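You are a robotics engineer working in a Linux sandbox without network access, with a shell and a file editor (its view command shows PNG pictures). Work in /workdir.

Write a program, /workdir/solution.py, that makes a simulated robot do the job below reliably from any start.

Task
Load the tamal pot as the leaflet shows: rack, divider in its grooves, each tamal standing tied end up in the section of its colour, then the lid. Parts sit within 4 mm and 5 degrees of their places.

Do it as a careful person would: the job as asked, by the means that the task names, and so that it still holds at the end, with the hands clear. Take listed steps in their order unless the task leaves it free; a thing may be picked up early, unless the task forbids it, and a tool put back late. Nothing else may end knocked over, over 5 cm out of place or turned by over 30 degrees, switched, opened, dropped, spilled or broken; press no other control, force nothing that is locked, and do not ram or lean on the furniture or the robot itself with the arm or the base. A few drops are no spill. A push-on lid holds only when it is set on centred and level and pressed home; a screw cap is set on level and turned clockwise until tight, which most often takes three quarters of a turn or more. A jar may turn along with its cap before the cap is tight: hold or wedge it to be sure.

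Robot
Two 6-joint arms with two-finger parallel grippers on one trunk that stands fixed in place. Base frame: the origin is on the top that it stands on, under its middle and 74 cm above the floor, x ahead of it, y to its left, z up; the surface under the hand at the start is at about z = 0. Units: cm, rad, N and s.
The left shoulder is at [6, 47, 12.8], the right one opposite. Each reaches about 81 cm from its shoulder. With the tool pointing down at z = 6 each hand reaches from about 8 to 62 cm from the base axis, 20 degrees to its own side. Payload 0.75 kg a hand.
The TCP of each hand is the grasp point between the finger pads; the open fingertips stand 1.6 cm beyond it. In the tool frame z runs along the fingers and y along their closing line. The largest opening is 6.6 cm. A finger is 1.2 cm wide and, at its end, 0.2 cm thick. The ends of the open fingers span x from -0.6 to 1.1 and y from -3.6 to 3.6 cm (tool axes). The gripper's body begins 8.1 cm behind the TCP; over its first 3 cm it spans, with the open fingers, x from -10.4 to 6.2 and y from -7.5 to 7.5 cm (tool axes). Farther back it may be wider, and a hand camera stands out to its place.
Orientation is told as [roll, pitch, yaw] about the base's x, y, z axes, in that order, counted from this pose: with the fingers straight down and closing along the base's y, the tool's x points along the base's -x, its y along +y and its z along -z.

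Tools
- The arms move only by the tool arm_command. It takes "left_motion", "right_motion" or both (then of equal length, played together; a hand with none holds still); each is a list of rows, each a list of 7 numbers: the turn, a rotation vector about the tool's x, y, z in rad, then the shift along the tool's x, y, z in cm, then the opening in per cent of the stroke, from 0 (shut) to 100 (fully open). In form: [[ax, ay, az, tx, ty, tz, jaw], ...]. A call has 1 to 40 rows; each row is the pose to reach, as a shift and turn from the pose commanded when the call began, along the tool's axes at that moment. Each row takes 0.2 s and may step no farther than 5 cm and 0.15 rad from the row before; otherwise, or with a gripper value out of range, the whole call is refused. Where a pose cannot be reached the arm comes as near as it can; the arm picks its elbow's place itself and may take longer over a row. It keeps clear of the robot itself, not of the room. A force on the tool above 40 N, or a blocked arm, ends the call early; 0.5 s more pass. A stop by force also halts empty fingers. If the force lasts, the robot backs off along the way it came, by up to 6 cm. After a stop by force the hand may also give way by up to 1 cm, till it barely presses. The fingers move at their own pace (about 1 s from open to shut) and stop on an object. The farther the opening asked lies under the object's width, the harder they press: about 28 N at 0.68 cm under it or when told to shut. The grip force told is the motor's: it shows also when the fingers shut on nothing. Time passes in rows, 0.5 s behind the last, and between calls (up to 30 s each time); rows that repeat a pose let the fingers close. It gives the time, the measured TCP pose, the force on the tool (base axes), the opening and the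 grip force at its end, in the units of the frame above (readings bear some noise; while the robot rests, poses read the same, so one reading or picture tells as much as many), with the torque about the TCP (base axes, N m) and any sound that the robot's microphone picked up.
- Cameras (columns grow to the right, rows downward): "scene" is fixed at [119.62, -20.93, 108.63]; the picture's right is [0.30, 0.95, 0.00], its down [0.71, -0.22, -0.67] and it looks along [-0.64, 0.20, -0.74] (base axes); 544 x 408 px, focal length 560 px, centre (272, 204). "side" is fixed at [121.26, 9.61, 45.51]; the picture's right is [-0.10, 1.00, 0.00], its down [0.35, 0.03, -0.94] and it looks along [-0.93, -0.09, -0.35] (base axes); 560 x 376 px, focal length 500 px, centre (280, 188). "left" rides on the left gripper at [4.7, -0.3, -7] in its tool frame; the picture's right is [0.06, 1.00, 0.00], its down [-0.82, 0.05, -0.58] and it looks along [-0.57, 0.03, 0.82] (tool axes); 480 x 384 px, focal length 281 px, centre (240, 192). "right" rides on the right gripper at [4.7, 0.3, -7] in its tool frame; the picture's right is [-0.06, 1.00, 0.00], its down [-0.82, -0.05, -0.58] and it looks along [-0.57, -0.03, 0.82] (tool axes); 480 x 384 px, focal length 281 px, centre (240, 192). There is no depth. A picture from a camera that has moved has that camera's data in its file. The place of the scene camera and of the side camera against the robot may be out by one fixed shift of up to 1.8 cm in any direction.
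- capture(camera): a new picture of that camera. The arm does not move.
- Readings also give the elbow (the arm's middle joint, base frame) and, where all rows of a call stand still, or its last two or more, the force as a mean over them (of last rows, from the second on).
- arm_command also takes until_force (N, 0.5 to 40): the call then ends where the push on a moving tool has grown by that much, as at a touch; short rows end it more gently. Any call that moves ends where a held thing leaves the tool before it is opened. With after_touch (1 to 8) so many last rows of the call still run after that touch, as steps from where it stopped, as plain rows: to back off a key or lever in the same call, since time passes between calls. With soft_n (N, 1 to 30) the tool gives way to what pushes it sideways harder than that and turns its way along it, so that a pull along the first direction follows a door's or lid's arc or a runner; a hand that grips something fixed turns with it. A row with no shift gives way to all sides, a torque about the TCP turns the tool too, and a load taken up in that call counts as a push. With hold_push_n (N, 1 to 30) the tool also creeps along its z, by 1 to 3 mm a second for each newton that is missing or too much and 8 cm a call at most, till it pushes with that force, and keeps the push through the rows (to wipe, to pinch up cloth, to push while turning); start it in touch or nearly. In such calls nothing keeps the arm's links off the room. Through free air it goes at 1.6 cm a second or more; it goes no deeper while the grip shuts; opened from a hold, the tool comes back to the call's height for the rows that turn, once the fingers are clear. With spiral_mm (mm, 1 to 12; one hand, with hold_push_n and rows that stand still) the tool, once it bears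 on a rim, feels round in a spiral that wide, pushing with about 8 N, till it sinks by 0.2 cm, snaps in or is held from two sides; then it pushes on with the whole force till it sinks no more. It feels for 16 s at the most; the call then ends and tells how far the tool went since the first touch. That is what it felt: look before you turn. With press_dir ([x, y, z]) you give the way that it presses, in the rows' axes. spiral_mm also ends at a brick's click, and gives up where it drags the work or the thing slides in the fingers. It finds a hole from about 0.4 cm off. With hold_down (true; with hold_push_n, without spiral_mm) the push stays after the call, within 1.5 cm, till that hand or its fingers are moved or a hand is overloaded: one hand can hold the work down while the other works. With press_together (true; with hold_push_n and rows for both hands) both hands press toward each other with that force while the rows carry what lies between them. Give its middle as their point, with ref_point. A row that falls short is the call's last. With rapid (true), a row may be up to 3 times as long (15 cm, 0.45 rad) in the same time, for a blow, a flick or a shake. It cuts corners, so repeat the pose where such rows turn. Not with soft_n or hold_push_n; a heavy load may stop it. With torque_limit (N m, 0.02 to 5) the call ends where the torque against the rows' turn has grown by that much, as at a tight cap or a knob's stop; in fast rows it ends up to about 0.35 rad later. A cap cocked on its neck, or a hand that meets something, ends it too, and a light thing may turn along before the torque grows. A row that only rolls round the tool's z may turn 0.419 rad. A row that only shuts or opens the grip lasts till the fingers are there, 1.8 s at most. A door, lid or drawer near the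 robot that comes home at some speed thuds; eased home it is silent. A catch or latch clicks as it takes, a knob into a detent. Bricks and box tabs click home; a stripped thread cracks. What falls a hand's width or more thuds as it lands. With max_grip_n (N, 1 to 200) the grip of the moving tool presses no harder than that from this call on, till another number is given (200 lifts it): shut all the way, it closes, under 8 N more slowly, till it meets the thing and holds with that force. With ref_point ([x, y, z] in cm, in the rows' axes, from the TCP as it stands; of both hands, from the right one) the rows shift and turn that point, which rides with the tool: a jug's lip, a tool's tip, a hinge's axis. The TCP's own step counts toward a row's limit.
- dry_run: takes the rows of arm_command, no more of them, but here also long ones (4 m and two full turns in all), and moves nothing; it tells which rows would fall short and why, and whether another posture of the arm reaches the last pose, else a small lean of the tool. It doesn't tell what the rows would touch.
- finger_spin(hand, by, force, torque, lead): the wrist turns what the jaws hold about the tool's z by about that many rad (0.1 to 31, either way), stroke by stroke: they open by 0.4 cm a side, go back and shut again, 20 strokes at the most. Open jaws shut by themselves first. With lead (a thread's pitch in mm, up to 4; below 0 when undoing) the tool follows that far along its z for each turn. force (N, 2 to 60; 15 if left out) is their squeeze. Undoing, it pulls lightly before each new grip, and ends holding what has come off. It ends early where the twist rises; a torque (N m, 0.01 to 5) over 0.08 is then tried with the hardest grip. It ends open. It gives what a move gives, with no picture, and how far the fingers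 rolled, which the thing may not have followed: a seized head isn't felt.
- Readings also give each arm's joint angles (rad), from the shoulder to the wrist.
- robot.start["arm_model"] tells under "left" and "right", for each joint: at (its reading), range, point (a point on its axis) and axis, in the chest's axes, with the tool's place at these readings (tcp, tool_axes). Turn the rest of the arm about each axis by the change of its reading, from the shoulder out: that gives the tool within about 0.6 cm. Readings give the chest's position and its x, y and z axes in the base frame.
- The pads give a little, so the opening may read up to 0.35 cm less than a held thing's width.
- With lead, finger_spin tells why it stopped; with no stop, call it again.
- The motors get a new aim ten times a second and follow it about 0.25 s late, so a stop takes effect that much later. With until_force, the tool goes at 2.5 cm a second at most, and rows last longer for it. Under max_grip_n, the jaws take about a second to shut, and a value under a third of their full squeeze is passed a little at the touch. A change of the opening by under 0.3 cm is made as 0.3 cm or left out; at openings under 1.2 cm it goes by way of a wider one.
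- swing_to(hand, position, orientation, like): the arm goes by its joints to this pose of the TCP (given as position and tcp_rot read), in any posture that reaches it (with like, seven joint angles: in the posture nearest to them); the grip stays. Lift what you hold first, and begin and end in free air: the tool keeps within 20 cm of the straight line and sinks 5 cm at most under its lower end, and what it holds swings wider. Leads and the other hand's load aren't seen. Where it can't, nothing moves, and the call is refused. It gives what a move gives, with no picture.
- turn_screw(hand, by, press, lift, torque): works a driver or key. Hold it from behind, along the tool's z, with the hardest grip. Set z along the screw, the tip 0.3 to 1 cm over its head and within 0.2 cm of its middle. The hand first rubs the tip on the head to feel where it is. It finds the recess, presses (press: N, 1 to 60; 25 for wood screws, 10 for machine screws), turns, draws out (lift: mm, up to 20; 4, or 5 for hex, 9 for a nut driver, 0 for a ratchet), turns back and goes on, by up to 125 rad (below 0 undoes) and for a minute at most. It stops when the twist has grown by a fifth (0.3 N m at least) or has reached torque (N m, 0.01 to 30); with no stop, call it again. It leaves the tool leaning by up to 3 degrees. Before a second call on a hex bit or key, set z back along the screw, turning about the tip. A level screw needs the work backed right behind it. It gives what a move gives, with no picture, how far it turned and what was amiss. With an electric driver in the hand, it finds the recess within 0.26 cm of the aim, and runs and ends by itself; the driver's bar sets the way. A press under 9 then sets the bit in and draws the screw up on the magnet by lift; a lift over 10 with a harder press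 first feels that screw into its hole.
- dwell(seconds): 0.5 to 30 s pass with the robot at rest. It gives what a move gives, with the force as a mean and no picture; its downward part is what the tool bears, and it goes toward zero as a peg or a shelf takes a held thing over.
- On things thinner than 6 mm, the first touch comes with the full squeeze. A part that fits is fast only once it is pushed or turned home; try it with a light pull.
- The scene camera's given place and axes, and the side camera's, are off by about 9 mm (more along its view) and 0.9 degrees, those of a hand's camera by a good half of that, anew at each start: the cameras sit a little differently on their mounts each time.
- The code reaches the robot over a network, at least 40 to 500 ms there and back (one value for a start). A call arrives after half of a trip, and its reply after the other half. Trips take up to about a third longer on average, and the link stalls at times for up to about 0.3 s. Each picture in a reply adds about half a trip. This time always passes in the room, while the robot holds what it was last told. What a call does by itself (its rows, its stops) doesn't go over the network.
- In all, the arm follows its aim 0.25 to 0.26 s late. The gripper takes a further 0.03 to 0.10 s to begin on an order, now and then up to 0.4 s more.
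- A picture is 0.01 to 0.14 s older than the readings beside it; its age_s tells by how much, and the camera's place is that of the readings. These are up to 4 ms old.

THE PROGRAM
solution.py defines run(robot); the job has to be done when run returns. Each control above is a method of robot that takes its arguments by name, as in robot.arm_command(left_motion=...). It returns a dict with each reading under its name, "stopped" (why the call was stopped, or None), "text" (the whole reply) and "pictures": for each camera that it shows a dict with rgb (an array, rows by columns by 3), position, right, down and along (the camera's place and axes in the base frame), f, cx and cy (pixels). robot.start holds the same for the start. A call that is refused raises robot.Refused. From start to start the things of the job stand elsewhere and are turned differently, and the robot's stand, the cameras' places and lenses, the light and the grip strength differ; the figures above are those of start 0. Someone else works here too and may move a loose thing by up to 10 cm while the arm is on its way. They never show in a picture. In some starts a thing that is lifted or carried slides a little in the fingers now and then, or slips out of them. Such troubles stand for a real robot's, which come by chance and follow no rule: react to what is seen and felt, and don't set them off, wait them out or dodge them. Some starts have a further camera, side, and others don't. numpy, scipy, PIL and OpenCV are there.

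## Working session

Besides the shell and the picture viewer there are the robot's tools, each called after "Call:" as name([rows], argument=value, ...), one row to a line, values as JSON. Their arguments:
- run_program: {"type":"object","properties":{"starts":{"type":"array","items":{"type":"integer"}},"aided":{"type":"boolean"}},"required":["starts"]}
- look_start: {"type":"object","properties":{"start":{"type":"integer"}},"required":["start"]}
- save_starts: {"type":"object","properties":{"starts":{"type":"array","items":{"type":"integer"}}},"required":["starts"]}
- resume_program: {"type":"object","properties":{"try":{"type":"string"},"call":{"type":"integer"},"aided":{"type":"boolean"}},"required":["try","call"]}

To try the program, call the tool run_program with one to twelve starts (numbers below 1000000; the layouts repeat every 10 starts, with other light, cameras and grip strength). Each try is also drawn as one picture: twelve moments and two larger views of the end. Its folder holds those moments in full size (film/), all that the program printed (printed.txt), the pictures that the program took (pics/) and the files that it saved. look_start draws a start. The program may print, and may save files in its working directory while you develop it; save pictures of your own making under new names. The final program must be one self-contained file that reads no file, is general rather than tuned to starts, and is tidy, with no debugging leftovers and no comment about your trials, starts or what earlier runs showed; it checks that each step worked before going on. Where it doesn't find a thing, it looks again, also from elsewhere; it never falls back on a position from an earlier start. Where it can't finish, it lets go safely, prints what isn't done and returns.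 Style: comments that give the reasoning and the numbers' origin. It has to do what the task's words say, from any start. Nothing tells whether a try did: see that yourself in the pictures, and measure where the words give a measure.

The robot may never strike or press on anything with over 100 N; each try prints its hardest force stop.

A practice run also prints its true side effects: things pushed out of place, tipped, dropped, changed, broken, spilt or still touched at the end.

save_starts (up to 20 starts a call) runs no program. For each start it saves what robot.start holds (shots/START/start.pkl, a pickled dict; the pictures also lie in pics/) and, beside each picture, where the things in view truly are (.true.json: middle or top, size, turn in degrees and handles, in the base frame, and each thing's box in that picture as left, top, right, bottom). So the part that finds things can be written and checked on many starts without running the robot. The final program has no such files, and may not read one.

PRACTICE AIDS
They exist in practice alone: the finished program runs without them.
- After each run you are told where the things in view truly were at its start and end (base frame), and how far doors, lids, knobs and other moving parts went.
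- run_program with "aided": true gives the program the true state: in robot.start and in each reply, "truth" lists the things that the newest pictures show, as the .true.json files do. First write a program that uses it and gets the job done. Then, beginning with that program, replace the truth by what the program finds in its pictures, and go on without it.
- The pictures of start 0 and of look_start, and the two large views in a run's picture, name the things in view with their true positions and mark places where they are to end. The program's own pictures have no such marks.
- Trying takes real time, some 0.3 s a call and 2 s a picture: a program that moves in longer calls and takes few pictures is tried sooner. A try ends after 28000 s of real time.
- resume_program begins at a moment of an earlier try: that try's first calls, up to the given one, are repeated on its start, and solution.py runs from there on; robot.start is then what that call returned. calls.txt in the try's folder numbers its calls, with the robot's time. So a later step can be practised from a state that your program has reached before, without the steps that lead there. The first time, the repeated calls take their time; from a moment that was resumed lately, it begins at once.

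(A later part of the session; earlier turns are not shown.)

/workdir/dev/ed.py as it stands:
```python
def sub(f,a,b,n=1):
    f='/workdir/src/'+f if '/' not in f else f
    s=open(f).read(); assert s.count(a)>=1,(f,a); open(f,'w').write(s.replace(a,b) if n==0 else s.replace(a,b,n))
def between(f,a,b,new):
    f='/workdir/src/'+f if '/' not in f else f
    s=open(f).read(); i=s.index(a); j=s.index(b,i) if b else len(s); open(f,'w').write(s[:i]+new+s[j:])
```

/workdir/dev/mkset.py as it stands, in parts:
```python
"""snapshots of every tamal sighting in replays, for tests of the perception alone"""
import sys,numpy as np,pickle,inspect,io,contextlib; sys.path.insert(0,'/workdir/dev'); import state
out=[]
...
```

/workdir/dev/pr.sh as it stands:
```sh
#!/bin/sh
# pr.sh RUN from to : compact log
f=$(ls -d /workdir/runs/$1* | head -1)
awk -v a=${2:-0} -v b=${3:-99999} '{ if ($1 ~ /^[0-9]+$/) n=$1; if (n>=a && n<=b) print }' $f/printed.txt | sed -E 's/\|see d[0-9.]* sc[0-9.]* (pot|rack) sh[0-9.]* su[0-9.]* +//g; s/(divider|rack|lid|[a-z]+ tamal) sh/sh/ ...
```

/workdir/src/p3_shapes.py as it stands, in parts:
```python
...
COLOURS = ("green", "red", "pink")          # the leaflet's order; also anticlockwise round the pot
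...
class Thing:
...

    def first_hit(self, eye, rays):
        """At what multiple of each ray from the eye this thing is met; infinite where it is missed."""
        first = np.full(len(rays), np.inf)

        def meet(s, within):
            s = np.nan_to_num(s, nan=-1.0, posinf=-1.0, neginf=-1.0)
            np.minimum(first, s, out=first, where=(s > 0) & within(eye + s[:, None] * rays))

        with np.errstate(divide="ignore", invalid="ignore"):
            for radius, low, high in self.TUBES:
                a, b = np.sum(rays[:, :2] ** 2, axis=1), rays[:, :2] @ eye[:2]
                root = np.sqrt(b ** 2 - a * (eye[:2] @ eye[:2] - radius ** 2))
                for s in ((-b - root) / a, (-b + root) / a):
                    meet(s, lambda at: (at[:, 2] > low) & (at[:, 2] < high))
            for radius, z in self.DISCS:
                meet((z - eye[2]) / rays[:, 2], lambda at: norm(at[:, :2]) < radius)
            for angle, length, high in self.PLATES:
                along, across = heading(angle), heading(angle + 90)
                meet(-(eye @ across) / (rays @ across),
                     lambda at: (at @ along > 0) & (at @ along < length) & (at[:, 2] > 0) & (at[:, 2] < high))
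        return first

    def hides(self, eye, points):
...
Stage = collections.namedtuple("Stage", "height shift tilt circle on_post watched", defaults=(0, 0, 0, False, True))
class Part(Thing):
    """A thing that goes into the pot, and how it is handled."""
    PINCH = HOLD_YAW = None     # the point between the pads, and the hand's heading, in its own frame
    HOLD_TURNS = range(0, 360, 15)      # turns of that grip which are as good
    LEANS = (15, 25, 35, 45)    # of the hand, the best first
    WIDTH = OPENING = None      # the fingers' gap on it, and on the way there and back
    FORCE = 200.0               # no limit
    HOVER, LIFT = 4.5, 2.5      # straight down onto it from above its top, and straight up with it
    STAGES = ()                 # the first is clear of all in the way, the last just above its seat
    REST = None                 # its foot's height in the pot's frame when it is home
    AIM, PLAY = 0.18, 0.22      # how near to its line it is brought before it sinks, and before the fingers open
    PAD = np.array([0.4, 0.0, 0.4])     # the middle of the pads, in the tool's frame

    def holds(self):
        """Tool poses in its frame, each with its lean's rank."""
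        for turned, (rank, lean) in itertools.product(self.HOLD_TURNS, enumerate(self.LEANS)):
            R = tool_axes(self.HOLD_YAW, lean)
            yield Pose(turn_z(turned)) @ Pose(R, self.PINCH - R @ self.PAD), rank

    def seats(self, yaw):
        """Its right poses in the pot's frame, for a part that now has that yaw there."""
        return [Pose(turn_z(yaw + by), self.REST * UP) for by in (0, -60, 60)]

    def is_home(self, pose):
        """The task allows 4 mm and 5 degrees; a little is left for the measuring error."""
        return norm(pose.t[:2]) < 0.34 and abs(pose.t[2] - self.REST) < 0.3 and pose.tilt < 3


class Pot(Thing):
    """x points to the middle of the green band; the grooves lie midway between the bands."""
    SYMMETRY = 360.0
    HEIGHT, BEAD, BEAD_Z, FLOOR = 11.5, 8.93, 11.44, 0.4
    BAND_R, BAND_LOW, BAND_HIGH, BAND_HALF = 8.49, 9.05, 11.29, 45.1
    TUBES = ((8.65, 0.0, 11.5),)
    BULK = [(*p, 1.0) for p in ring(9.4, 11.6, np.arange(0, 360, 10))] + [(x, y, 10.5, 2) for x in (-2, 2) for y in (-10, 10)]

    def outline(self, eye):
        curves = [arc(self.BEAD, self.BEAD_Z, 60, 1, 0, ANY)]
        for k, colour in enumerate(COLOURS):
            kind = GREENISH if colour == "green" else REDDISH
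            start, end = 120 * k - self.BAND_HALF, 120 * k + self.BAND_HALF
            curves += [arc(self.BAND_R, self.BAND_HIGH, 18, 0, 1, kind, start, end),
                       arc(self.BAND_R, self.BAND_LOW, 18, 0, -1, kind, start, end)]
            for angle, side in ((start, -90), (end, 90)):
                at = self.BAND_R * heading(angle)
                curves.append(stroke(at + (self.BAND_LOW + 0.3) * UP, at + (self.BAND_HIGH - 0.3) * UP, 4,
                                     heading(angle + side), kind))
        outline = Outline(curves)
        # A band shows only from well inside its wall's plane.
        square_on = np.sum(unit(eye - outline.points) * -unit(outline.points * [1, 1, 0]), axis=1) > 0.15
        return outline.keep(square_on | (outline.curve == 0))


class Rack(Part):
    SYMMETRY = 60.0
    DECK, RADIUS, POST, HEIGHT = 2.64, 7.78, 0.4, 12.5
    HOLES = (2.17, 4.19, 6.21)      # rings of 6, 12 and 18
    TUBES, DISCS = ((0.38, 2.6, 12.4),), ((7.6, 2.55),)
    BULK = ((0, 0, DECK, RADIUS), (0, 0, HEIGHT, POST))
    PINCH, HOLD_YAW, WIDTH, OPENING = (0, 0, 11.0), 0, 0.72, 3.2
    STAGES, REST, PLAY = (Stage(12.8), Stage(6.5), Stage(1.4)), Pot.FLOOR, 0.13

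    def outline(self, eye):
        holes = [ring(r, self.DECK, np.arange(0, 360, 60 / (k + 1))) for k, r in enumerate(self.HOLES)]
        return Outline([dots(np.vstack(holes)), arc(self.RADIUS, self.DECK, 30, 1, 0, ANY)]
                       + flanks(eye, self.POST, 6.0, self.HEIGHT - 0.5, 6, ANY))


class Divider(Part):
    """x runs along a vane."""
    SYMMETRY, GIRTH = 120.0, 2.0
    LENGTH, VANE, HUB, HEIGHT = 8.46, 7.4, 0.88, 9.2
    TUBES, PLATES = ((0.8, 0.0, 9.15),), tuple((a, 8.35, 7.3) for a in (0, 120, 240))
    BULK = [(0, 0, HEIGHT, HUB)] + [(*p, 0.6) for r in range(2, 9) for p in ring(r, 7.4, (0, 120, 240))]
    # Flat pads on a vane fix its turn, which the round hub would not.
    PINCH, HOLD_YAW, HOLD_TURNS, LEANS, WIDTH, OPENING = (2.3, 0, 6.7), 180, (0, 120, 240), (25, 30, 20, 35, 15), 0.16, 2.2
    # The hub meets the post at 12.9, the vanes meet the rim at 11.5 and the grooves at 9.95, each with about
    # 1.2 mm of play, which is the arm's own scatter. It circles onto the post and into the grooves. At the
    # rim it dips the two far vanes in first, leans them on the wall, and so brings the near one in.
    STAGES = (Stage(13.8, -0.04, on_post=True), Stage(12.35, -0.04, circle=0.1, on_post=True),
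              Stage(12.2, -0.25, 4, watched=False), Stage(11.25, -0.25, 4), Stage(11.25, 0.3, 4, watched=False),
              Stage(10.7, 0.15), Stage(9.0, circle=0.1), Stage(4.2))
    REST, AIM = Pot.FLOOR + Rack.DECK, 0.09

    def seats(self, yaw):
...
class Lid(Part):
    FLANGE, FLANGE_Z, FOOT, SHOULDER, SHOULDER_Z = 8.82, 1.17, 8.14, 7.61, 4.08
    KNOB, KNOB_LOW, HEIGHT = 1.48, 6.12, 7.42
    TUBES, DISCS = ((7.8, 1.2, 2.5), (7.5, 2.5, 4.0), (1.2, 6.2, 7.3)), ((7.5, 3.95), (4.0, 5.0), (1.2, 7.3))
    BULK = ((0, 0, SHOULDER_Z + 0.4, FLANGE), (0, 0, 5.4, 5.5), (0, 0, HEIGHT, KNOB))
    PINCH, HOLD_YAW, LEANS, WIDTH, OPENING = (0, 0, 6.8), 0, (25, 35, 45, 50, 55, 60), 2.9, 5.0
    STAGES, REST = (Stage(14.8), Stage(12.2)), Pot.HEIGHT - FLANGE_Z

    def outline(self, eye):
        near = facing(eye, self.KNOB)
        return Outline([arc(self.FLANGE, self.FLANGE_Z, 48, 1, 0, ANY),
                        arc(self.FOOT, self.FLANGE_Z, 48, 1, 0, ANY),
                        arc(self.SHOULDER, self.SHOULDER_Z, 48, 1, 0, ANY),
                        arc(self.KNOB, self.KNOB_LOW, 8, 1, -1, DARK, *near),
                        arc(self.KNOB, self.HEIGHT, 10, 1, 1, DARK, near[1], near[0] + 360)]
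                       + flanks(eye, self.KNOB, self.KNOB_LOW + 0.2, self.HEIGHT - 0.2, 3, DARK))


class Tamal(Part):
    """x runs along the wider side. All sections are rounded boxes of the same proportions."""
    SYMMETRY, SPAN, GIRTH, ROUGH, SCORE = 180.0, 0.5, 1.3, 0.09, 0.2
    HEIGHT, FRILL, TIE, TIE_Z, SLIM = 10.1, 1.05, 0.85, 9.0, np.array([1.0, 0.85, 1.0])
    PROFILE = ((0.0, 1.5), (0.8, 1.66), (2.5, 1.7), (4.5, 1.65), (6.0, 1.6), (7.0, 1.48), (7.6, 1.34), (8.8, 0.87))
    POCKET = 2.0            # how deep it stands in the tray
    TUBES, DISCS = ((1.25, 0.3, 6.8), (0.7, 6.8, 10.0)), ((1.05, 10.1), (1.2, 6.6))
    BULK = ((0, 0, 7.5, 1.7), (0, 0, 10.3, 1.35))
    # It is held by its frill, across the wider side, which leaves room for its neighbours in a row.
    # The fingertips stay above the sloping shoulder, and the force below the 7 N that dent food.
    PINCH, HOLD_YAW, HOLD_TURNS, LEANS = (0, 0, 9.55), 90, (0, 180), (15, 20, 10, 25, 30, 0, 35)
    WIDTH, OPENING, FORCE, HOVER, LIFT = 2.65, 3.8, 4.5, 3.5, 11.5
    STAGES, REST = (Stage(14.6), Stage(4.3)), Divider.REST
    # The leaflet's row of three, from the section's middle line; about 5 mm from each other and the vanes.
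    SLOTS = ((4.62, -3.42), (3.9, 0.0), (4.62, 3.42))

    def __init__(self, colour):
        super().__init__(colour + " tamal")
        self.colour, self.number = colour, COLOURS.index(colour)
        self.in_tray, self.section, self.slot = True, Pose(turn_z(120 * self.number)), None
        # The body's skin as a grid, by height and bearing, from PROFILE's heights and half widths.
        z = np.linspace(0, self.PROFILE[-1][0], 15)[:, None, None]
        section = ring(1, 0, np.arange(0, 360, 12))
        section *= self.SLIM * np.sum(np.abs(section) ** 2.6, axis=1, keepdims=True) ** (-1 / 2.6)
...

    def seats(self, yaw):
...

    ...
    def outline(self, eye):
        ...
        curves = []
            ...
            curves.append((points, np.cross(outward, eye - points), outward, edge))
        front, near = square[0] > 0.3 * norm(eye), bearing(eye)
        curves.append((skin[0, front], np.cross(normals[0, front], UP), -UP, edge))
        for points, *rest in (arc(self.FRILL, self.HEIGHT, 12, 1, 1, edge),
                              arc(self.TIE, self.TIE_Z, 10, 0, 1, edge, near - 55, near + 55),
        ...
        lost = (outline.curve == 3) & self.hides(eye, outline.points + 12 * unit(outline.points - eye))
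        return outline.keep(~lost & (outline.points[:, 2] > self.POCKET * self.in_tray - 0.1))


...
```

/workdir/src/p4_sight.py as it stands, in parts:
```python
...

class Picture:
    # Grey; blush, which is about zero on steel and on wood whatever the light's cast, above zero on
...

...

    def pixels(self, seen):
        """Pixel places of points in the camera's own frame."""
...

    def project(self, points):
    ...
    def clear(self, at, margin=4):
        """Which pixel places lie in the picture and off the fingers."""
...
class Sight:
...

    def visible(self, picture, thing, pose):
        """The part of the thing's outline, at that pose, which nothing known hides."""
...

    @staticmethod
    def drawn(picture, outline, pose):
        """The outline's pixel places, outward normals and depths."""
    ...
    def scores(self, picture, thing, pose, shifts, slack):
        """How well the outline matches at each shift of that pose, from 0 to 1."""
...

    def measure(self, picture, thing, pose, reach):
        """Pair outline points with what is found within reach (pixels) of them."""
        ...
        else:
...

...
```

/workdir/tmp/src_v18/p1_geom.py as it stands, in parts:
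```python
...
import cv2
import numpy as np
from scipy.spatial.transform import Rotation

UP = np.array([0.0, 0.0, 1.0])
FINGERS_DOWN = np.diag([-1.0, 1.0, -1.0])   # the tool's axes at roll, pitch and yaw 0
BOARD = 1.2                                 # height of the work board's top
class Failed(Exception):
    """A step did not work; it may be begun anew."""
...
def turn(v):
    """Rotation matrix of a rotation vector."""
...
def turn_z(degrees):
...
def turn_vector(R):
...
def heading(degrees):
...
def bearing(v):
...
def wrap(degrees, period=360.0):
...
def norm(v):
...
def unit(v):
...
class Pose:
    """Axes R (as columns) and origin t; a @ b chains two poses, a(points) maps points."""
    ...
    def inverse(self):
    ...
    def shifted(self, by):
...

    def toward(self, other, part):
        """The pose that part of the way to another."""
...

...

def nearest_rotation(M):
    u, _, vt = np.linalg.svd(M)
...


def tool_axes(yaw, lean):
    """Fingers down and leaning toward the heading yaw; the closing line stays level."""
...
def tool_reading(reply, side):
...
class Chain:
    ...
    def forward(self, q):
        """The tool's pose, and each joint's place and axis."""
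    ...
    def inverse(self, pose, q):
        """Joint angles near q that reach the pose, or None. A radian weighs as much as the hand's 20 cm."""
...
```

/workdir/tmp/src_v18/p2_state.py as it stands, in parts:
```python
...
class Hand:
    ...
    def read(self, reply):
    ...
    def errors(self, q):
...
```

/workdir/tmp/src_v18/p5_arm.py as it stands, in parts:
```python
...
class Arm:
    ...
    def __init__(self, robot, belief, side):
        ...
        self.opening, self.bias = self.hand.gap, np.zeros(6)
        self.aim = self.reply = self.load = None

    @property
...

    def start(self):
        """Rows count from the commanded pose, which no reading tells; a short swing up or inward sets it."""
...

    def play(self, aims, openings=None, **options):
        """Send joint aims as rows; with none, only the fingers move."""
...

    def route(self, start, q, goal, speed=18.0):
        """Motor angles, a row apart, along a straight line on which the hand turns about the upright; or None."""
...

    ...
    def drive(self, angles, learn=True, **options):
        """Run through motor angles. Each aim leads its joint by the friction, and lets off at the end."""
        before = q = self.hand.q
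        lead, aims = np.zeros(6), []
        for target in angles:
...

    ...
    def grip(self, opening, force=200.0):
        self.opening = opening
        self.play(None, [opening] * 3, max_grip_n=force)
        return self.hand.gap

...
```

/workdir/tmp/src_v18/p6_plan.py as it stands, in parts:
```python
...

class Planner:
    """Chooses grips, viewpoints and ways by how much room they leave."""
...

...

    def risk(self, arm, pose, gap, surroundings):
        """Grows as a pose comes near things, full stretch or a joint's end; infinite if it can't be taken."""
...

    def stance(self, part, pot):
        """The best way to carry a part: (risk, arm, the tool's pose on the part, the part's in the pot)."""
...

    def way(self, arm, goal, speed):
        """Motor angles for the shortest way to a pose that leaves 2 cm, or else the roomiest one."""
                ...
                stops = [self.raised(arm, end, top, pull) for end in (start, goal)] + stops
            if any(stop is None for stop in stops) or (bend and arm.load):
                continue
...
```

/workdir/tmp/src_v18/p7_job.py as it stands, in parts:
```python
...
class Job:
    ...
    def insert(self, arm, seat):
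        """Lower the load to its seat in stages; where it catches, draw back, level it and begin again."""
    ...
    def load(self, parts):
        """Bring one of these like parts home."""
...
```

View /workdir/start0/pics/000_scene.png

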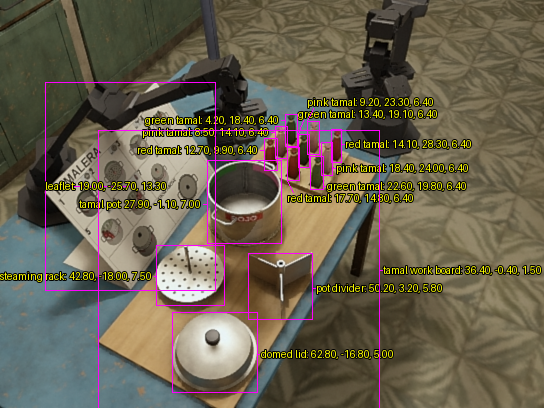

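```bash
cd /workdir && ls runs; W=220 dev/pr.sh 018_start0 0 260
```

```text
002_start9
003_start9
004_start4
005_start4
006_start5
007_start5
008_start5
009_start5
010_start5
011_start5
012_start5
013_start5
014_start5
015_start5
016_start5
018_start0
018_start2
018_start5
024_start2
024_start5

0 |disc pot sc0.74 [29.55 0.21] pot sh0.90 su2.0 |disc rack sc0.76 [ 42.88 -14.87] sh0.95 su1.1 |disc divider sc0.69 [50.57 3.99] sh0.92 su0.4 |disc lid sc0.75 [ 62.91 -14.42] sh0.97 su0.8 |disc leaflet sc0.75 [ 24.82 -1

5 fingers sh0.90 su1.7 
7 fingers sh0.88 su4.2 
20 |disc red tamal sc0.58 [16.82 15.27] sh0.62 su1.6 
22 |disc green tamal sc0.39 [22.1 19.95] sh0.67 su0.9 |disc green tamal sc0.36 [12.82 19.6 ] sh0.61 su1.1 |disc green tamal sc0.32 [ 3.45 19.19] sh0.65 su0.8 |see d0.22 sc0.60 sh0.74 su0.7 |disc red tamal sc0.61 [12.02 1
24 |see d0.30 sc0.47 sh0.64 su1.9 |see d0.14 sc0.38 sh0.53 su2.4 |see d0.13 sc0.29 sh0.39 su3.2 REJ |disc green tamal sc0.38 [ 3.75 19.08] sh0.61 su0.2 |see d0.13 sc0.58 sh0.68 su0.8 |see d0.13 sc0.61 sh0.67 su2.5 |disc 
== rack risk 0.2 right yaw 59 lean 15 seat 150 [ 42.22 -18.15 1.2 ] 
36 |gap 0.71 
40 |see d0.28 sc0.00 |load sc0.66 ang0 [-0.1 -0. -0. ] sh0.81 su1.5 sh0.86 su3.8 |at [-0.15 -0.17 12.77] tilt [-0.17 -0.58] yaw 149.5 [-0.5, -1.9, -2.6] 
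42 |to [0. 0. 6.5] 
45 |load sc0.67 ang0 [ 0. -0. 0.] sh0.85 su2.1 sh0.88 su3.8 |at [ 0.19 -0.04 6.55] tilt [-0.21 0.43] yaw 150.6 [-0.8, -0.2, -2.4] |to [0. 0. 1.4] 
48 |load sc0.68 ang0 [ 0. -0. 0.] sh0.90 su2.2 sh0.85 su2.8 |at [ 0.36 -0.11 1.73] tilt [-0.27 0.34] yaw 150.2 [-1.3, -1.9, -1.7] 
50 |land [0.15 0.04 0.07] 
51 |land [ 0.04 -0.03 0.13] 
53 |load sc0.68 ang0 [ 0. -0. 0.] sh0.90 su0.8 sh0.86 su1.4 |at [ 0.03 -0.17 0.55] tilt [-0.14 0.19] yaw 149.9 [-0.1, -1.0, -1.5] 
57 |home [ 0.01 -0.14 0.36] tilt [-0.17 -0.18] yaw 149.9 
59 |see d0.37 sc0.68 sh0.90 su3.5 
== divider risk 2.2 left yaw -76 lean 25 seat 60 [50.11 1.42 1.2 ] 
63 |see d0.20 sc0.61 sh0.75 su3.4 
66 |see d0.11 sc0.57 sh0.72 su2.3 
67 |gap 0.12 
71 |load sc0.56 ang0 [0. 0. 0.] sh0.92 su0.9 sh0.69 su1.3 |at [-0.03 0.1 13.65] tilt [-0.07 -0.3 ] yaw 59.9 [-0.6, 1.4, -3.5] 
72 |to [-0.04 -0.15 12.35] 
75 |load sc0.59 ang0 [0. 0. 0.] sh0.93 su1.3 sh0.69 su1.3 |at [ 0.06 0.23 12.57] tilt [-0.26 -0.65] yaw 60.0 [2.3, -2.6, 0.9] |to [-0.25 -0.01 12.2 ] 
78 |to [-0.25 -0.01 11.25] 
81 |load sc0.58 ang0 [0. 0. 0.] sh0.87 su1.2 sh0.72 su1.5 |at [-0.19 0.08 11. ] tilt [ 3.99 -0.07] yaw 60.0 [0.8, -1.6, -0.5] |to [ 0.3 0.01 11.25] 
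82 |to [ 0.15 0. 10.7 ] 
85 |load sc0.56 ang0 [0. 0. 0.] sh0.88 su1.4 sh0.69 su1.3 |at [ 0.03 0.19 10.64] tilt [0.04 0.05] yaw 59.8 [2.1, -1.2, 0.6] |to [0. 0. 9.] 
88 |load sc0.55 ang0 [ 0.1 -0. -0.1] sh0.90 su1.2 sh0.69 su2.3 |at [-0. 0.13 9.08] tilt [-0.06 -0.43] yaw 60.0 [0.9, -0.7, -1.7] |to [0. 0. 4.2] 
91 |see d0.10 sc0.20 |load sc0.56 ang0 [0. 0. 0.] sh0.76 su0.6 sh0.78 su1.2 |at [0.18 0.12 4.39] tilt [-0.37 -0.33] yaw 59.9 [-0.5, 0.6, -0.8] 
93 |land [0.07 0.01 0.26] 
94 |land [0.08 0.02 0.21] 
95 |land [0.04 0.01 0.19] 
96 |land [ 0.04 -0.04 0.18] 
97 |land [ 0.04 -0.05 -0.02] 
99 |see d0.07 sc0.11 |load sc0.56 ang1 [-0.1 0. -0. ] sh0.77 su1.0 sh0.76 su1.1 |at [0.03 0.13 3.07] tilt [ 0.3 -0.16] yaw 60.1 [-0.3, 0.3, -1.9] 
103 |see d0.23 sc0.64 sh0.77 su0.6 |see d0.14 sc0.56 sh0.91 su2.6 |home [0.13 0.1 2.91] tilt [-0.73 0.16] yaw 60.2 
== green tamal risk 3.7 left yaw 43 lean 30 seat 180 [ 3.66 18.91 1.2 ] 
108 |see d0.28 sc0.39 sh0.40 su0.8 REJ 
TROUBLE the green tamal is no longer where it was

111 |see d0.34 sc0.46 sh0.74 su0.4 
== green tamal risk 3.7 left yaw 43 lean 30 seat 180 [ 3.66 18.91 1.2 ] 
115 |see d0.26 sc0.42 sh0.49 su1.3 
118 |see d0.12 sc0.50 sh0.66 su1.0 
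119 |gap 2.64 
123 |load sc0.43 ang0 [-0.4 0. 0.2] sh0.79 su2.1 sh0.55 su1.0 |at [ 4.89 4.09 14.43] tilt [ 0.08 -1.24] yaw 179.7 [2.2, -2.7, 0.9] 
124 |to [4.62 3.42 4.3 ] 
127 |load sc0.22 ang-1 [0. 0. 0.] sh0.53 su0.5 sh0.27 su0.5 REJ |at [4.58 3.53 4.52] tilt [-0.25 -0.29] yaw -179.7 [0.5, -0.9, -0.3] 
128 |land [ 0.07 -0.09 0.15] 
130 |load sc0.15 ang1 [-0. -0. -0.1] |at [4.68 3.31 3.19] tilt [-0.04 0.04] yaw 179.9 [0.7, 0.4, -1.4] 
134 |see d0.23 sc0.22 sh0.55 su0.5 |see d0.16 sc0.23 sh0.51 su1.0 |home [4.76 3.33 3.07] tilt [-0.21 -0.62] yaw -179.5 
== green tamal risk 3.9 left yaw -136 lean 20 seat 0 [22.16 20.11 1.18] 
138 |see d0.26 sc0.43 sh0.48 su0.9 
141 |see d0.10 sc0.44 sh0.68 su2.0 
143 |gap 2.67 
147 |load sc0.37 ang0 [0. 0. 0.4] sh0.72 su1.8 sh0.68 su2.3 |at [ 4.17 -0.13 13.9 ] tilt [-0.47 1.76] yaw 0.1 [0.4, -1.1, -1.0] 
148 |to [3.9 0. 4.3] 
151 |load sc0.20 ang-2 [0.1 0. 0.1] |at [ 3.78 -0.01 4.19] tilt [0.16 0.12] yaw -0.3 [0.1, 2.1, -1.3] 
152 |land [-0.02 0.11 0.2 ] 
153 |land [-0.02 -0.14 0.21] 
154 |land [0.08 0.21 0.28] 
155 |land [0.01 0.07 0.25] 
156 |land [-0.03 0.06 0.24] 
158 |load sc0.15 ang-5 [ 0.2 -0. 0. ] |at [3.91 0.11 3.24] tilt [-0.17 -0.31] yaw -0.1 [-0.6, 0.6, -0.9] 
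162 |see d0.23 sc0.24 sh0.54 su1.2 |see d0.16 sc0.21 sh0.40 su1.5 REJ |home [3.89 0.31 3.02] tilt [0.02 0.53] yaw 0.1 
== green tamal risk 3.6 left yaw 43 lean 15 seat 180 [12.93 19.45 1.2 ] 
166 |see d0.24 sc0.40 sh0.60 su1.7 
169 |see d0.11 sc0.43 sh0.48 su1.5 
171 |gap 2.57 
175 |load sc0.49 ang0 [-0.1 0. -0. ] sh0.82 su1.1 sh0.68 su1.6 |at [ 4.91 -3.45 14.4 ] tilt [-1.96 0.46] yaw -179.4 [-0.2, -1.3, -0.2] 
177 |to [ 4.62 -3.42 4.3 ] 
180 |load sc0.24 ang-1 [0. 0. 0.] sh0.51 su0.7 sh0.53 su1.2 |at [ 4.79 -3.17 4.35] tilt [-0.37 0.27] yaw 179.6 [0.4, -2.1, 0.0] 
183 |land [-0.07 -0.02 0.1 ] 
185 REJ |load sc0.20 ang1 [0. 0. 0.] |at [ 4.53 -3.46 3.11] tilt [ 0.08 -0.15] yaw -179.9 [0.3, -0.7, -0.5] 
189 |see d0.23 sc0.35 sh0.63 su1.0 |see d0.18 sc0.27 sh0.61 su1.4 |home [ 4.47 -3.56 3.15] tilt [-0.22 0.85] yaw -179.8 
== red tamal risk 3.9 left yaw -136 lean 35 seat -60 [17.17 15.1 1.2 ] 
193 |see d0.25 sc0.40 sh0.56 su0.7 
195 |see d0.09 sc0.56 sh0.46 su1.8 
198 |gap 2.6 
202 |see d0.29 sc0.26 |load sc0.53 ang0 [0. 0. 0.] sh0.84 su1.1 sh0.67 su1.0 |at [ 0.87 5.55 14.29] tilt [-0.14 0.5 ] yaw -60.3 [0.8, -1.0, 0.1] 
203 |to [0.65 5.71 4.3 ] 
206 |load sc0.42 ang0 [0. 0. 0.] sh0.79 su0.4 sh0.61 su0.9 |at [0.49 5.99 4.11] tilt [0.41 0.15] yaw -59.9 [2.3, -2.5, -0.5] 
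208 |land [-0.18 0.09 0.1 ] 
210 |load sc0.37 ang0 [0. 0. 0.] sh0.83 su0.6 sh0.57 su0.7 |at [0.44 5.94 3.11] tilt [-0.07 0.08] yaw -59.9 [2.2, -3.1, -0.5] 
211 |land [-0.13 0.1 0.09] 
213 |load sc0.40 ang0 [0. 0. 0.] sh0.83 su0.3 sh0.51 su0.6 |at [0.46 5.94 3.11] tilt [ 0.19 -0.12] yaw -60.4 [1.8, -2.6, -0.1] 
217 |see d0.23 sc0.46 sh0.76 su0.4 |see d0.16 sc0.35 sh0.53 su1.1 |home [0.49 5.98 3.1 ] tilt [0.57 0.03] yaw -60.3 
== red tamal risk 4.1 left yaw -137 lean 30 seat -60 [13.69 28.69 1.2 ] 
221 |see d0.23 sc0.45 sh0.62 su1.4 
224 |see d0.10 sc0.58 sh0.75 su1.3 
226 |gap 2.6 
230 |load sc0.57 ang0 [0. 0. 0.2] sh0.82 su1.3 sh0.68 su1.2 |at [-1.88 3.49 13.92] tilt [0.52 1. ] yaw -59.4 [0.2, 1.2, -1.1] 
234 |to [-1.95 3.38 4.3 ] 
239 |load sc0.45 ang0 [-0.1 0. -0. ] sh0.74 su0.6 sh0.71 su0.8 |at [-1.89 3.69 4.49] tilt [-0.08 -0.62] yaw -59.9 [-0.9, 0.3, 0.1] 
241 |land [0.07 0.03 0.26] 
242 |land [-0.01 0.12 0.09] 
244 |load sc0.38 ang1 [-0.1 0. 0.1] sh0.70 su0.7 sh0.50 su1.3 |at [-1.97 3.67 3.15] tilt [-0.04 -0.33] yaw -59.8 [0.8, -1.8, -0.6] 
245 |land [0.12 0.07 0.14] 
247 |load sc0.35 ang3 [0. 0. 0.1] sh0.63 su0.4 sh0.47 su1.3 |at [-1.87 3.6 3.16] tilt [-0.32 -0.38] yaw -59.8 [0.7, -0.8, -0.2] 
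251 |see d0.23 sc0.46 sh0.73 su0.5 |see d0.16 sc0.38 sh0.62 su1.1 |home [-1.9 3.51 3.12] tilt [0.14 0.5 ] yaw -59.8 
== red tamal risk 3.3 left yaw -137 lean 20 seat -60 [12.14 10.08 1.22] 
255 |see d0.21 sc0.49 sh0.46 su1.9 
258 |see d0.10 sc0.53 sh0.70 su1.0 
260 |gap 2.64 
```

```bash
cd /workdir && cp -r src tmp/src_v25 && cat > tmp/e.py <<'EOF'
import sys; sys.path.insert(0,'/workdir/dev')
from ed import *
# ---- geometry
sub('p1_geom.py','import numpy as np\n','import numpy as np\nfrom scipy import ndimage\n')
sub('p1_geom.py','''    def toward(self, other, part):''','''    def swung(self, by, point):
        """The pose turned by a rotation vector about a point of the room."""
        return Pose(t=point) @ Pose(turn(by)) @ self.shifted(-point)

    def toward(self, other, part):''')
sub('p1_geom.py','''def nearest_rotation(M):''','''def grid(*lines):
    """All points with one coordinate from each line."""
    return np.stack(np.meshgrid(*lines, indexing="ij"), axis=-1).reshape(-1, len(lines)).astype(float)


def passes(eye, points, balls, beyond=False):
    """Which sight lines to the points, or on beyond them, meet one of the balls (x, y, z, radius)."""
    along = unit(points - eye) @ (balls[:, :3] - eye).T
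    meets = (norm(balls[:, :3] - eye) ** 2 - along ** 2 < balls[:, 3] ** 2) & (along > 0)
    return np.any(meets & (beyond | (along < norm(points - eye)[:, None])), axis=1)


def nearest_rotation(M):''')
# ---- shapes
f='p3_shapes.py'
sub(f,'''    def first_hit(self, eye, rays):''','''    def cylinders(self, pose):
        """Upright cylinders in the room that cover it at that pose."""
        bulk = np.array(self.BULK)
        return np.c_[pose(bulk[:, :3]) + UP * bulk[:, 3:] * np.sin(np.radians(pose.tilt)), bulk[:, 3]]

    def first_hit(self, eye, rays):''')
between(f,'    PINCH = HOLD_YAW = None','    def is_home(self, pose):\n        """The task','''    PINCH = HOLD_YAW = None     # the point between the pads, and the hand's heading, in its own frame
    HOLD_TURNS = range(0, 360, 15)      # turns of that grip which are as good
    LEANS = (15, 25, 35, 45)    # of the hand, the best first
    GAPS = OPENING = None       # the fingers' least and greatest gap on it, and their gap on the way there and back
    FORCE = 200.0               # no limit
    HOVER, LIFT = 4.5, 2.5      # straight down onto it from above its top, and straight up with it
    STAGES = ()                 # the first is clear of all in the way, the last just above its seat
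    REST = None                 # its foot's height in the pot's frame when it is home
    AIM, PLAY = 0.18, 0.22      # how near to its line it is brought before it sinks, and before the fingers open
    PAD = np.array([0.4, 0.0, 0.4])     # the point of the tool's frame that is brought to PINCH: the pads' middle

    def hold(self, turned, lean, pinch):
        R = tool_axes(self.HOLD_YAW, lean)
        return Pose(turn_z(turned)) @ Pose(R, pinch - R @ self.PAD)

    def holds(self):
        """Tool poses in its frame, each with its cost."""
        for turned, (rank, lean) in itertools.product(self.HOLD_TURNS, enumerate(self.LEANS)):
            yield self.hold(turned, lean, self.PINCH), 0.1 * rank

    def hover(self, pose, hold):
        """The tool's pose drawn up from a hold, in the plane of its fingers, till their tips are above the part."""
        tool = pose @ hold
        way = UP - tool.R[:, 1] * tool.R[2, 1]
        return tool.shifted(way / way[2] * max(self.HOVER, self.cylinders(pose)[:, 2].max() + 2.4 - tool.t[2]))

    def slide(self, narrowing):
        """How far it has slid down in the fingers, given by how much they have closed since they took it."""
        return 0.0

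    def seats(self, yaw, hold):
        """Its right poses in the pot's frame, for a part that now has that yaw there."""
        return [Pose(turn_z(yaw + by), self.REST * UP) for by in (0, -60, 60)]

''')
sub(f,'PINCH, HOLD_YAW, WIDTH, OPENING = (0, 0, 11.0), 0, 0.72, 3.2','PINCH, HOLD_YAW, GAPS, OPENING = (0, 0, 11.0), 0, (0.5, 0.95), 3.2')
sub(f,'''    PINCH, HOLD_YAW, HOLD_TURNS, LEANS, WIDTH, OPENING = (2.3, 0, 6.7), 180, (0, 120, 240), (25, 30, 20, 35, 15), 0.16, 2.2
''','''    PINCH, HOLD_YAW, HOLD_TURNS, LEANS = (2.3, 0, 6.7), 180, (0, 120, 240), (25, 30, 20, 35, 15)
    GAPS, OPENING = (0.04, 0.35), 2.2
''')
sub(f,'''    def seats(self, yaw):
        return [Pose(turn_z(groove)''','''    def seats(self, yaw, hold):
        return [Pose(turn_z(groove)''')
sub(f,'PINCH, HOLD_YAW, LEANS, WIDTH, OPENING = (0, 0, 6.8), 0, (25, 35, 45, 50, 55, 60), 2.9, 5.0','PINCH, HOLD_YAW, LEANS, GAPS, OPENING = (0, 0, 6.8), 0, (25, 35, 45, 50, 55, 60), (2.55, 3.4), 5.0')
sub(f,'STAGES, REST = (Stage(14.8), Stage(12.2)), Pot.HEIGHT - FLANGE_Z','STAGES, REST = (Stage(14.8), Stage(12.2)), 10.53')
between(f,'class Tamal(Part):','        # The body\'s skin as a grid','''class Tamal(Part):
    """x runs along the wider side. All sections are rounded boxes of the same proportions."""
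    SYMMETRY, SPAN, GIRTH, ROUGH, SCORE, SHARE = 180.0, 0.5, 1.3, 0.09, 0.22, 0.38
    HEIGHT, FRILL, TIE, TIE_Z, SLIM = 10.1, 1.05, 0.85, 9.0, np.array([1.0, 0.85, 1.0])
    PROFILE = ((0.0, 1.5), (0.8, 1.66), (2.5, 1.7), (4.5, 1.65), (6.0, 1.6), (7.0, 1.48), (7.6, 1.34), (8.8, 0.87))
    POCKET = 2.0            # how deep it stands in the tray
    TUBES, DISCS = ((1.25, 0.3, 6.8), (0.7, 6.8, 10.0)), ((1.05, 10.1), (1.2, 6.6))
    BULK = [(0, 0, z, 1.7) for z in (1.5, 3.5, 5.5, 7.5)] + [(0, 0, 10.3, 1.35)]
    # The fingertips take its shoulder across the wider side, which leaves room for its neighbours in
    # a row. The force stays below the 7 N that dent food.
    PINCH, PAD = (0, 0, 8.25), np.array([0.45, 0.0, 1.25])
    HOLD_YAW, HOLD_TURNS, LEANS = 90, (0, 180), (15, 20, 10, 25, 30, 0, 35)
    GAPS, OPENING, WIDE_OPENING, FORCE, HOVER, LIFT = (1.7, 3.8), 3.8, 5.0, 6.5, 3.5, 11.5
    STAGES, REST = (Stage(14.6), Stage(4.3)), Divider.REST
    # The leaflet's row of three, from the section's middle line; about 5 mm from each other and the vanes.
    SLOTS = ((4.62, -3.42), (3.9, 0.0), (4.62, 3.42))

    def __init__(self, colour):
        super().__init__(colour + " tamal")
        self.colour, self.number = colour, COLOURS.index(colour)
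        self.sunk, self.section, self.slot = self.POCKET, Pose(turn_z(120 * self.number)), None
''')
between(f,'''    def seats(self, yaw):
        return [self.section''','    def outline(self, eye):\n        skin, normals','''    def holds(self):
        yield from super().holds()
        # It is round enough to be taken at any turn, if need be.
        for turned, lean in itertools.product(range(0, 360, 30), (0, 15, 30, -15)):
            yield self.hold(turned, lean, self.PINCH), 6.0

    def body_holds(self):
        """Holds from all sides for one that has fallen over; its ends have to stay clear of the palm."""
        for turned, lean, height in itertools.product(range(0, 360, 45), range(0, 181, 15), (6.5, 4.5, 2.0)):
            hold = self.hold(turned, lean, height * UP) @ Pose(t=(0, 0, 0.45))
            if hold.inverse()([0 * UP, self.HEIGHT * UP])[:, 2].min() > -4.8:
                yield hold, 1.0 * (turned % 180 != 0)

    def slide(self, narrowing):
        """The shoulder tapers by 0.26 cm for each cm, and the frill ends 2.1 cm above the fingertips."""
        return np.clip(narrowing / 0.26, 0, 2.1)

    def seats(self, yaw, hold):
        """The fingers open across the row."""
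        return [self.section @ Pose(turn_z(by - bearing(hold.R[:, 1])), (*self.slot, self.REST)) for by in (0, 180)]

    def is_home(self, pose):
        miss = self.section.inverse()(pose.t) - (*self.slot, self.REST)
        return norm(miss[:2]) < 0.7 and abs(miss[2]) < 0.7 and pose.tilt < 6

''')
sub(f,'''        front, near = square[0] > 0.3 * norm(eye), bearing(eye)
        curves.append((skin[0, front], np.cross(normals[0, front], UP), -UP, edge))
''','''        rim, near = square[0] * np.sign(eye[2]) > 0.3 * norm(eye), bearing(eye)
        curves.append((skin[0, rim], np.cross(normals[0, rim], UP), normals[0, rim] - UP, edge))
''')
sub(f,'self.POCKET * self.in_tray - 0.1','self.sunk - 0.1')
# ---- sight
f='p4_sight.py'
sub(f,'''    def pixels(self, seen):''','''    def still(self):
        """Keep the picture good for searches after its camera has moved on."""
        self.clear(self.centre)
        self.camera = Still(self.camera.pose)
        return self

    def pixels(self, seen):''')
sub(f,'''class Picture:''','''Still = collections.namedtuple("Still", "pose")


class Picture:''')
between(f,'    def visible(self, picture, thing, pose):','    @staticmethod\n    def drawn','''    def hidden(self, picture, thing, points):
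        """Which points lie behind the other things or behind an arm."""
        eye, hidden = picture.camera.pose.t, np.zeros(len(points), bool)
        for other in self.things:
            if other is not thing:
                into = other.pose.inverse()
                hidden |= other.hides(into(eye), into(points))
        for arm in self.arms:
            if arm.fingers is not picture.fingers:
                hidden |= passes(eye, points, arm.balls(arm.hand.q, arm.hand.gap) * [1, 1, 1, 0.85])
        return hidden

    def visible(self, picture, thing, pose):
        """The part of the thing's outline, at that pose, which nothing known hides."""
        eye = pose.inverse()(picture.camera.pose.t)
        outline = thing.outline(eye)
        return outline.keep(~thing.hides(eye, outline.points) & ~self.hidden(picture, thing, pose(outline.points)))

''')
sub(f,'''    def measure(self, picture, thing, pose, reach):''','''    def best(self, pictures, thing, poses, shifts, slack, cost=0.0):
        """The best match in all pictures of one of the poses at one of the shifts: (score, pose).

        The cost, by pose and shift, decides between matches that are nearly as good.
        """
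        table = np.mean([[self.scores(picture, thing, pose, shifts, slack) for pose in poses] for picture in pictures], axis=0)
        i, j = np.unravel_index((table * (1 - cost)).argmax(), table.shape)
        return table[i, j], poses[i].shifted(shifts[j])

    def climb(self, pictures, thing, pose, slack):
        """Shift and turn a pose about its middle, in steps that suit the slack, as long as the match improves."""
        step = 0.15 * slack
        shifts = step * grid(*[range(-2, 3)] * 3)
        for _ in range(6):
            axes = pose.R.T[:2 + (thing.SPAN > 1 and thing.SYMMETRY > 0)]
            poses = [pose] + [pose.swung(axis * step / 3.5, pose(thing.HEIGHT / 2 * UP)) for axis in (*axes, *-axes)]
            cost = 0.002 * (norm(shifts) / step + (np.arange(len(poses)) > 0)[:, None])
            before, (score, pose) = pose, self.best(pictures, thing, poses, shifts, slack, cost)
            if np.allclose(pose.t, before.t):
                break
        return score, pose

    def husk_poses(self, pictures, tamal, centre, reach):
        """Rough poses for a tamal in any attitude: along the space that all pictures show in its colour."""
        line, heights = np.arange(-reach, reach, 0.5), np.arange(0.5, 18, 0.5)
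        cells = grid(centre[0] + line, centre[1] + line, heights)
        husk = np.array([picture.husk(tamal.number)[picture.cells(picture.project(cells))] > 0.5 for picture in pictures])
        some = np.flatnonzero(husk.sum(axis=0) >= 2)
        # A picture tells nothing of a cell that is hidden, or that lies before a known tamal of that colour.
        known = np.reshape([(*other.pose(z * UP), 2.2) for other in self.things for z in range(1, 11)
                            if other.name == tamal.name], (-1, 4))
        tells = np.array([picture.clear(picture.project(cells[some])) & ~self.hidden(picture, tamal, cells[some])
                          & ~passes(picture.camera.pose.t, cells[some], known, beyond=True) for picture in pictures])
        solid = np.zeros(len(cells), bool)
        solid[some] = (tells.sum(axis=0) >= 2) & np.all(husk[:, some] | ~tells, axis=0)
        labels = ndimage.label(ndimage.binary_dilation(solid.reshape(len(line), len(line), -1)))[0].ravel() * solid
        sizes = np.bincount(labels)
        for label in [k for k in np.argsort(-sizes) if k and sizes[k] > 25][:3]:
            lump = cells[labels == label]
            middle, longest = lump.mean(axis=0), np.linalg.eigh(np.cov(lump.T))[1][:, -1]
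            for axis in (longest, -longest, UP):
                level = heading(bearing(axis) + 90)
                R, top = np.c_[level, np.cross(axis, level), axis], np.percentile((lump - middle) @ axis, 97)
                # Either all of it shows, or only the tied end.
                yield from (Pose(R, middle - back * axis) for back in (4.5, tamal.HEIGHT - top))

    def fallen_poses(self, pictures, part):
        """Rough poses for a steel part that may have come to lie at any height below where it was last known."""
        last, line = part.pose, np.arange(-6, 6.1, 0.8)
        tilts = [np.radians(tilt) * heading(way) for tilt in (14, 28) for way in range(0, 360, 45)] + [0 * UP]
        for z in np.arange(last.t[2], 0, -1.2):
            level = Pose(turn_z(last.yaw), (*last.t[:2], z))
            poses = [level.swung(tilt, level(part.HEIGHT / 2 * UP)) for tilt in tilts]
            yield self.best(pictures, part, poses, grid(line, line, [0]), 4)[1]

    def hunt(self, pictures, part, centre, reach):
        """The best match of a part in any attitude, in pictures from several sides: (score, pose)."""
        rough = self.husk_poses(pictures, part, centre, reach) if isinstance(part, Tamal) else self.fallen_poses(pictures, part)
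        matches = [(0.0, pose) for pose in (part.pose, *rough)]
        for slack, keep in ((4, 4), (2, 2), (1, 1)):
            matches = sorted((self.climb(pictures, part, pose, slack) for _, pose in matches), key=lambda match: -match[0])[:keep]
        return matches[0]

    def measure(self, picture, thing, pose, reach):''')
# ---- arm
f='p5_arm.py'
sub(f,'''        self.aim = self.reply = self.load = None
''','''        self.aim = None                         # the commanded pose, while it is known
        self.load = self.load_origin = None     # the part in the fingers, and the pose that it was taken from
''')
between(f,'    def start(self):','    def route(self','''    def fix_aim(self):
        """Rows count from the commanded pose, which no reading tells; a short swing up or inward sets it."""
        here = self.chain.forward(self.hand.q)[0]
        inward = unit((self.chain.shoulder - here.t) * [1, 1, 0])
        for up, pull in ((1.5, 0), (1, 2), (0, 2), (1, -2), (0, 0), (-1, 1)):
            aim = here.shifted(up * UP + pull * inward)
            try:
                self.hand.read(self.robot.swing_to(
                    hand=self.side, position=aim.t.tolist(), like=np.insert(self.hand.q, 2, 0.0).tolist(),
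                    orientation=Rotation.from_matrix(aim.R @ FINGERS_DOWN).as_euler("xyz").tolist()))
            except self.robot.Refused:
                continue
            self.aim = aim
            return
        self.aim = here

    def send(self, steps, openings, **options):
        rows = [np.r_[turn_vector(step.R), step.t, min(100.0, 100 * opening / self.STROKE)].tolist()
                for step, opening in zip(steps, openings)]
        aim, self.aim = self.aim, None
        try:
            reply = self.robot.arm_command(**{self.side + "_motion": rows}, **options)
        except self.robot.Refused as refusal:
            raise Failed(f"the {self.side} arm refused a move: {refusal}") from None
        self.hand.read(reply)
        self.reply = reply  #D
        if reply["stopped"]:
            raise Failed(f"the {self.side} arm was {reply['stopped'].split(';')[0]}")
        if aim:
            if norm((aim @ steps[-1]).t - tool_reading(reply, self.side).t) > 5:
                raise Failed(f"the {self.side} arm fell short")
            self.aim = aim @ steps[-1]

    def play(self, aims, **options):
        """Send joint aims as rows, of which a call takes 40."""
        poses = [self.chain.forward(q)[0] for q in aims]
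        for first in range(0, len(poses), 40):
            self.send([self.aim.inverse() @ pose for pose in poses[first:first + 40]], itertools.repeat(self.opening), **options)

''')
sub(f,"        before = q = self.hand.q\n","        q = self.hand.q\n")
sub(f,"        self.play(None, [opening] * 3, max_grip_n=force)\n","        self.send([Pose()] * 3, [opening] * 3, max_grip_n=force)\n")
sub(f,'''    def send(self, steps, openings, **options):
        rows = [np.r_[turn_vector(step.R), step.t, min(100.0, 100 * opening / self.STROKE)].tolist()
                for step, opening in zip(steps, openings)]
''','''    def send(self, steps, **options):
        rows = [np.r_[turn_vector(step.R), step.t, min(100.0, 100 * self.opening / self.STROKE)].tolist() for step in steps]
''')
sub(f,"itertools.repeat(self.opening), **options","**options")
sub(f,"self.send([Pose()] * 3, [opening] * 3, max_grip_n=force)","self.send([Pose()] * 3, max_grip_n=force)")
# ---- planner
f='p6_plan.py'
between(f,'    TRUNK = ','    def risk(self','''    TRUNK = ((0, 0, 9, 6.0), (-1, 0, 35, 3.5), (-5, 0, 99, 3.5))    # upright cylinders, like a thing's BULK

    def __init__(self, things, arms):
        self.things, self.arms, self.fixtures = things, arms, list(self.TRUNK)

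    def surroundings(self, arm, ignore=None, other_arm=True):
        """The cylinders (x, y, top, radius) and balls (x, y, z, radius) that an arm must avoid, and the ground."""
        carried = [each.load for each in self.arms]
        cylinders = [self.fixtures] + [thing.cylinders(thing.pose) for thing in self.things if thing not in (ignore, *carried)]
        other = self.arms[arm is self.arms[0]]
        # A tamal may have rolled off the board.
        ground = min(BOARD, ignore.pose(ignore.HEIGHT / 2 * UP)[2] - 1.45) if ignore else BOARD
        return Surroundings(np.vstack(cylinders), other.balls(other.hand.q, other.hand.gap)[:None if other_arm else 0], ground)

    @staticmethod
    def room(arm, q, gap, surroundings, load=None):
        """The free distance round each ball of the arm and each slice of its load."""
        cylinders, others, ground = surroundings
        balls = arm.balls(q, gap)
        parts = np.c_[balls, np.zeros(len(balls))]
        if load:
            # A level slice is a disc; as the load tips, it turns into a ball.
            bulk = np.vstack([load.BULK, np.array(load.BULK) * [1, 1, 0, 1]])
            pose = arm.chain.forward(q + arm.hand.errors(q))[0] @ load.frame.local
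            ball = bulk[:, 3] * np.sin(np.radians(pose.tilt))
            parts = np.vstack([parts, np.c_[pose(bulk[:, :3]), ball, bulk[:, 3] - ball]])
        beside = norm(parts[:, None, :2] - cylinders[:, :2]) - cylinders[:, 3] - parts[:, 4:]
        above = parts[:, 2:3] - cylinders[:, 2]
        free = np.minimum(np.maximum(beside, above), 0) + np.hypot(np.maximum(beside, 0), np.maximum(above, 0))
        # The other arm's true place is less sure than a thing's, and the robot itself wants a berth there.
        between = norm(parts[:, None, :3] - others[:, :3]) - others[:, 3] - parts[:, 4:] - 2.0
        return np.c_[free, between, parts[:, 2] - ground].min(axis=1) - parts[:, 3]

''')
sub(f,'class Planner:','Surroundings = collections.namedtuple("Surroundings", "cylinders balls ground")\n\n\nclass Planner:')
between(f,'    def stance(self','    def way(self','''    def fetches(self, arm, part, holds, opening, limit):
        """Those holds, with their risk, by which the arm can take up the part for less than the limit()."""
        around, start = self.surroundings(arm, part, other_arm=False), part.pose
        for hold, risk in holds:
            pick = start @ hold
            if abs(pick.R[2, 1]) < 0.5 and pick.R[2, 2] < -0.3:     # closing about level, and from above
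                for pose in (pick, max(part.hover(start, hold), pick.shifted(part.LIFT * UP), key=lambda pose: pose.t[2])):
                    if risk < limit():
                        risk += self.risk(arm, pose, opening, around)
                if risk < limit():
                    yield hold, risk

    def stance(self, part, pot):
        """The best way to carry a part into the pot; the end is its pose in the pot's frame."""
        best, vessel = Plan(np.inf), pot.pose
        yaw = (vessel.inverse() @ part.pose).yaw
        for arm in self.arms:
            around = self.surroundings(arm, part, other_arm=False)
            for hold, fetching in self.fetches(arm, part, part.holds(), part.OPENING, lambda: best.risk):
                for seat in part.seats(yaw, hold):
                    risk = fetching + abs(wrap(seat.yaw - yaw)) / 90 * isinstance(part, (Rack, Lid))
                    for rise in (part.STAGES[0].height - part.REST, 0):
                        if risk < best.risk:
                            risk += self.risk(arm, (vessel @ seat @ hold).shifted(rise * UP), part.OPENING, around)
                    if risk < best.risk:
                        best = Plan(risk, arm, hold, seat)
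        return best

    def rescue(self, tamal, spots):
        """The best way to stand a fallen tamal on one of the spots, or else to lay it there for a better hold."""
        best = Plan(np.inf)
        for arm in self.arms:
            around = self.surroundings(arm, tamal, other_arm=False)._replace(ground=BOARD)
            holds = sorted(self.fetches(arm, tamal, tamal.body_holds(), tamal.WIDE_OPENING, lambda: best.risk), key=lambda h: h[1])
            room = {spot: np.min(norm(around.cylinders[:, :2] - spot) - around.cylinders[:, 3]) for spot in spots}
            free = [spot for spot in sorted(spots, key=lambda spot: -room[spot])[:4] if room[spot] > 4]
            for lying, (hold, fetching), spot, yaw in itertools.product((0, 1), holds[:25], free, range(0, 360, 30)):
                end = Pose(turn_z(yaw), (*spot, BOARD))
                if lying:
                    end = end @ Pose(turn([np.pi / 2 * np.sign(-hold.R[1, 2]), 0, 0]), 1.5 * UP) @ Pose(t=-5 * UP)
                risk = fetching + 12 * lying + 3 * np.exp(4 - room[spot])
                for rise in (0, tamal.LIFT):
                    if risk < best.risk:
                        risk += self.risk(arm, (end @ hold).shifted(rise * UP), tamal.WIDE_OPENING, around)
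                if risk < best.risk:
                    best = Plan(risk, arm, hold, end)
        return best

    def safest(self, arm, choices, keep_off=None):
        """Of (cost, pose) choices for an empty hand, the pose of least cost and risk.

        It keeps off the given balls instead of the other arm's present ones.
        """
        cylinders, others, ground = self.surroundings(arm)
        # There is no need for close quarters here, and the arm may not be calibrated yet.
        around = cylinders + [0, 0, 1.5, 1.5], (others if keep_off is None else keep_off) + [0, 0, 0, 1.5], ground
        best = (np.inf, None)
        for cost, pose in sorted(choices, key=lambda choice: choice[0]):
            if cost < best[0]:
                best = min(best, (cost + self.risk(arm, pose, arm.STROKE, around), pose), key=lambda choice: choice[0])
        if best[1] is None:
            raise Failed(f"the {arm.side} hand finds no free place")
        return best[1]

    def viewpoint(self, arm, target, distance, lean=0, aside=0, keep_off=None):
        """A pose from which the hand's camera sees the target just above the fingertips.

        The hand leans about that much, and heads that far aside of straight away from its shoulder.
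        """
        choices, mount = [], arm.hand.mount
        for turned, leaning, farther in itertools.product(range(-75, 76, 15), range(-30, 51, 10), (0, 4, 8, -4)):
            R = tool_axes(bearing(target - arm.chain.shoulder) + turned, leaning)
            pose = Pose(R, target - R @ (mount.t + (distance + farther) * mount.R @ unit(np.array([0, -0.15, 1]))))
            choices.append((abs(turned - aside) / 45 + abs(leaning - lean) / 25 + abs(farther) / 8, pose))
        return self.safest(arm, choices, keep_off)

    def parking(self, arm, place):
        """A raised pose near the hand's present one, but well away from a place."""
        choices, shoulder = [], arm.chain.shoulder * [1, 1, 0]
        for turned, radius, height in itertools.product(range(-60, 61, 15), (25, 32, 40), (28, 34, 40)):
            way = bearing(arm.pose.t - shoulder) + turned
            pose = Pose(tool_axes(way, 20), shoulder + radius * heading(way) + height * UP)
            choices.append((norm(pose.t - arm.pose.t) / 20 + max(0, 30 - norm((pose.t - place)[:2])) / 2, pose))
        return self.safest(arm, choices)

''')
sub(f,'Surroundings = collections.namedtuple("Surroundings", "cylinders balls ground")\n','Surroundings = collections.namedtuple("Surroundings", "cylinders balls ground")\n# How a part is carried: by which arm, with the tool at which pose in its frame, and to which pose.\nPlan = collections.namedtuple("Plan", "risk arm hold end", defaults=(None, None, None))\n')
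sub(f,"(bend and arm.load):","(bend and arm.load and not isinstance(arm.load, Tamal)):")
EOF
python3 tmp/e.py
```

```text
(no output)
```

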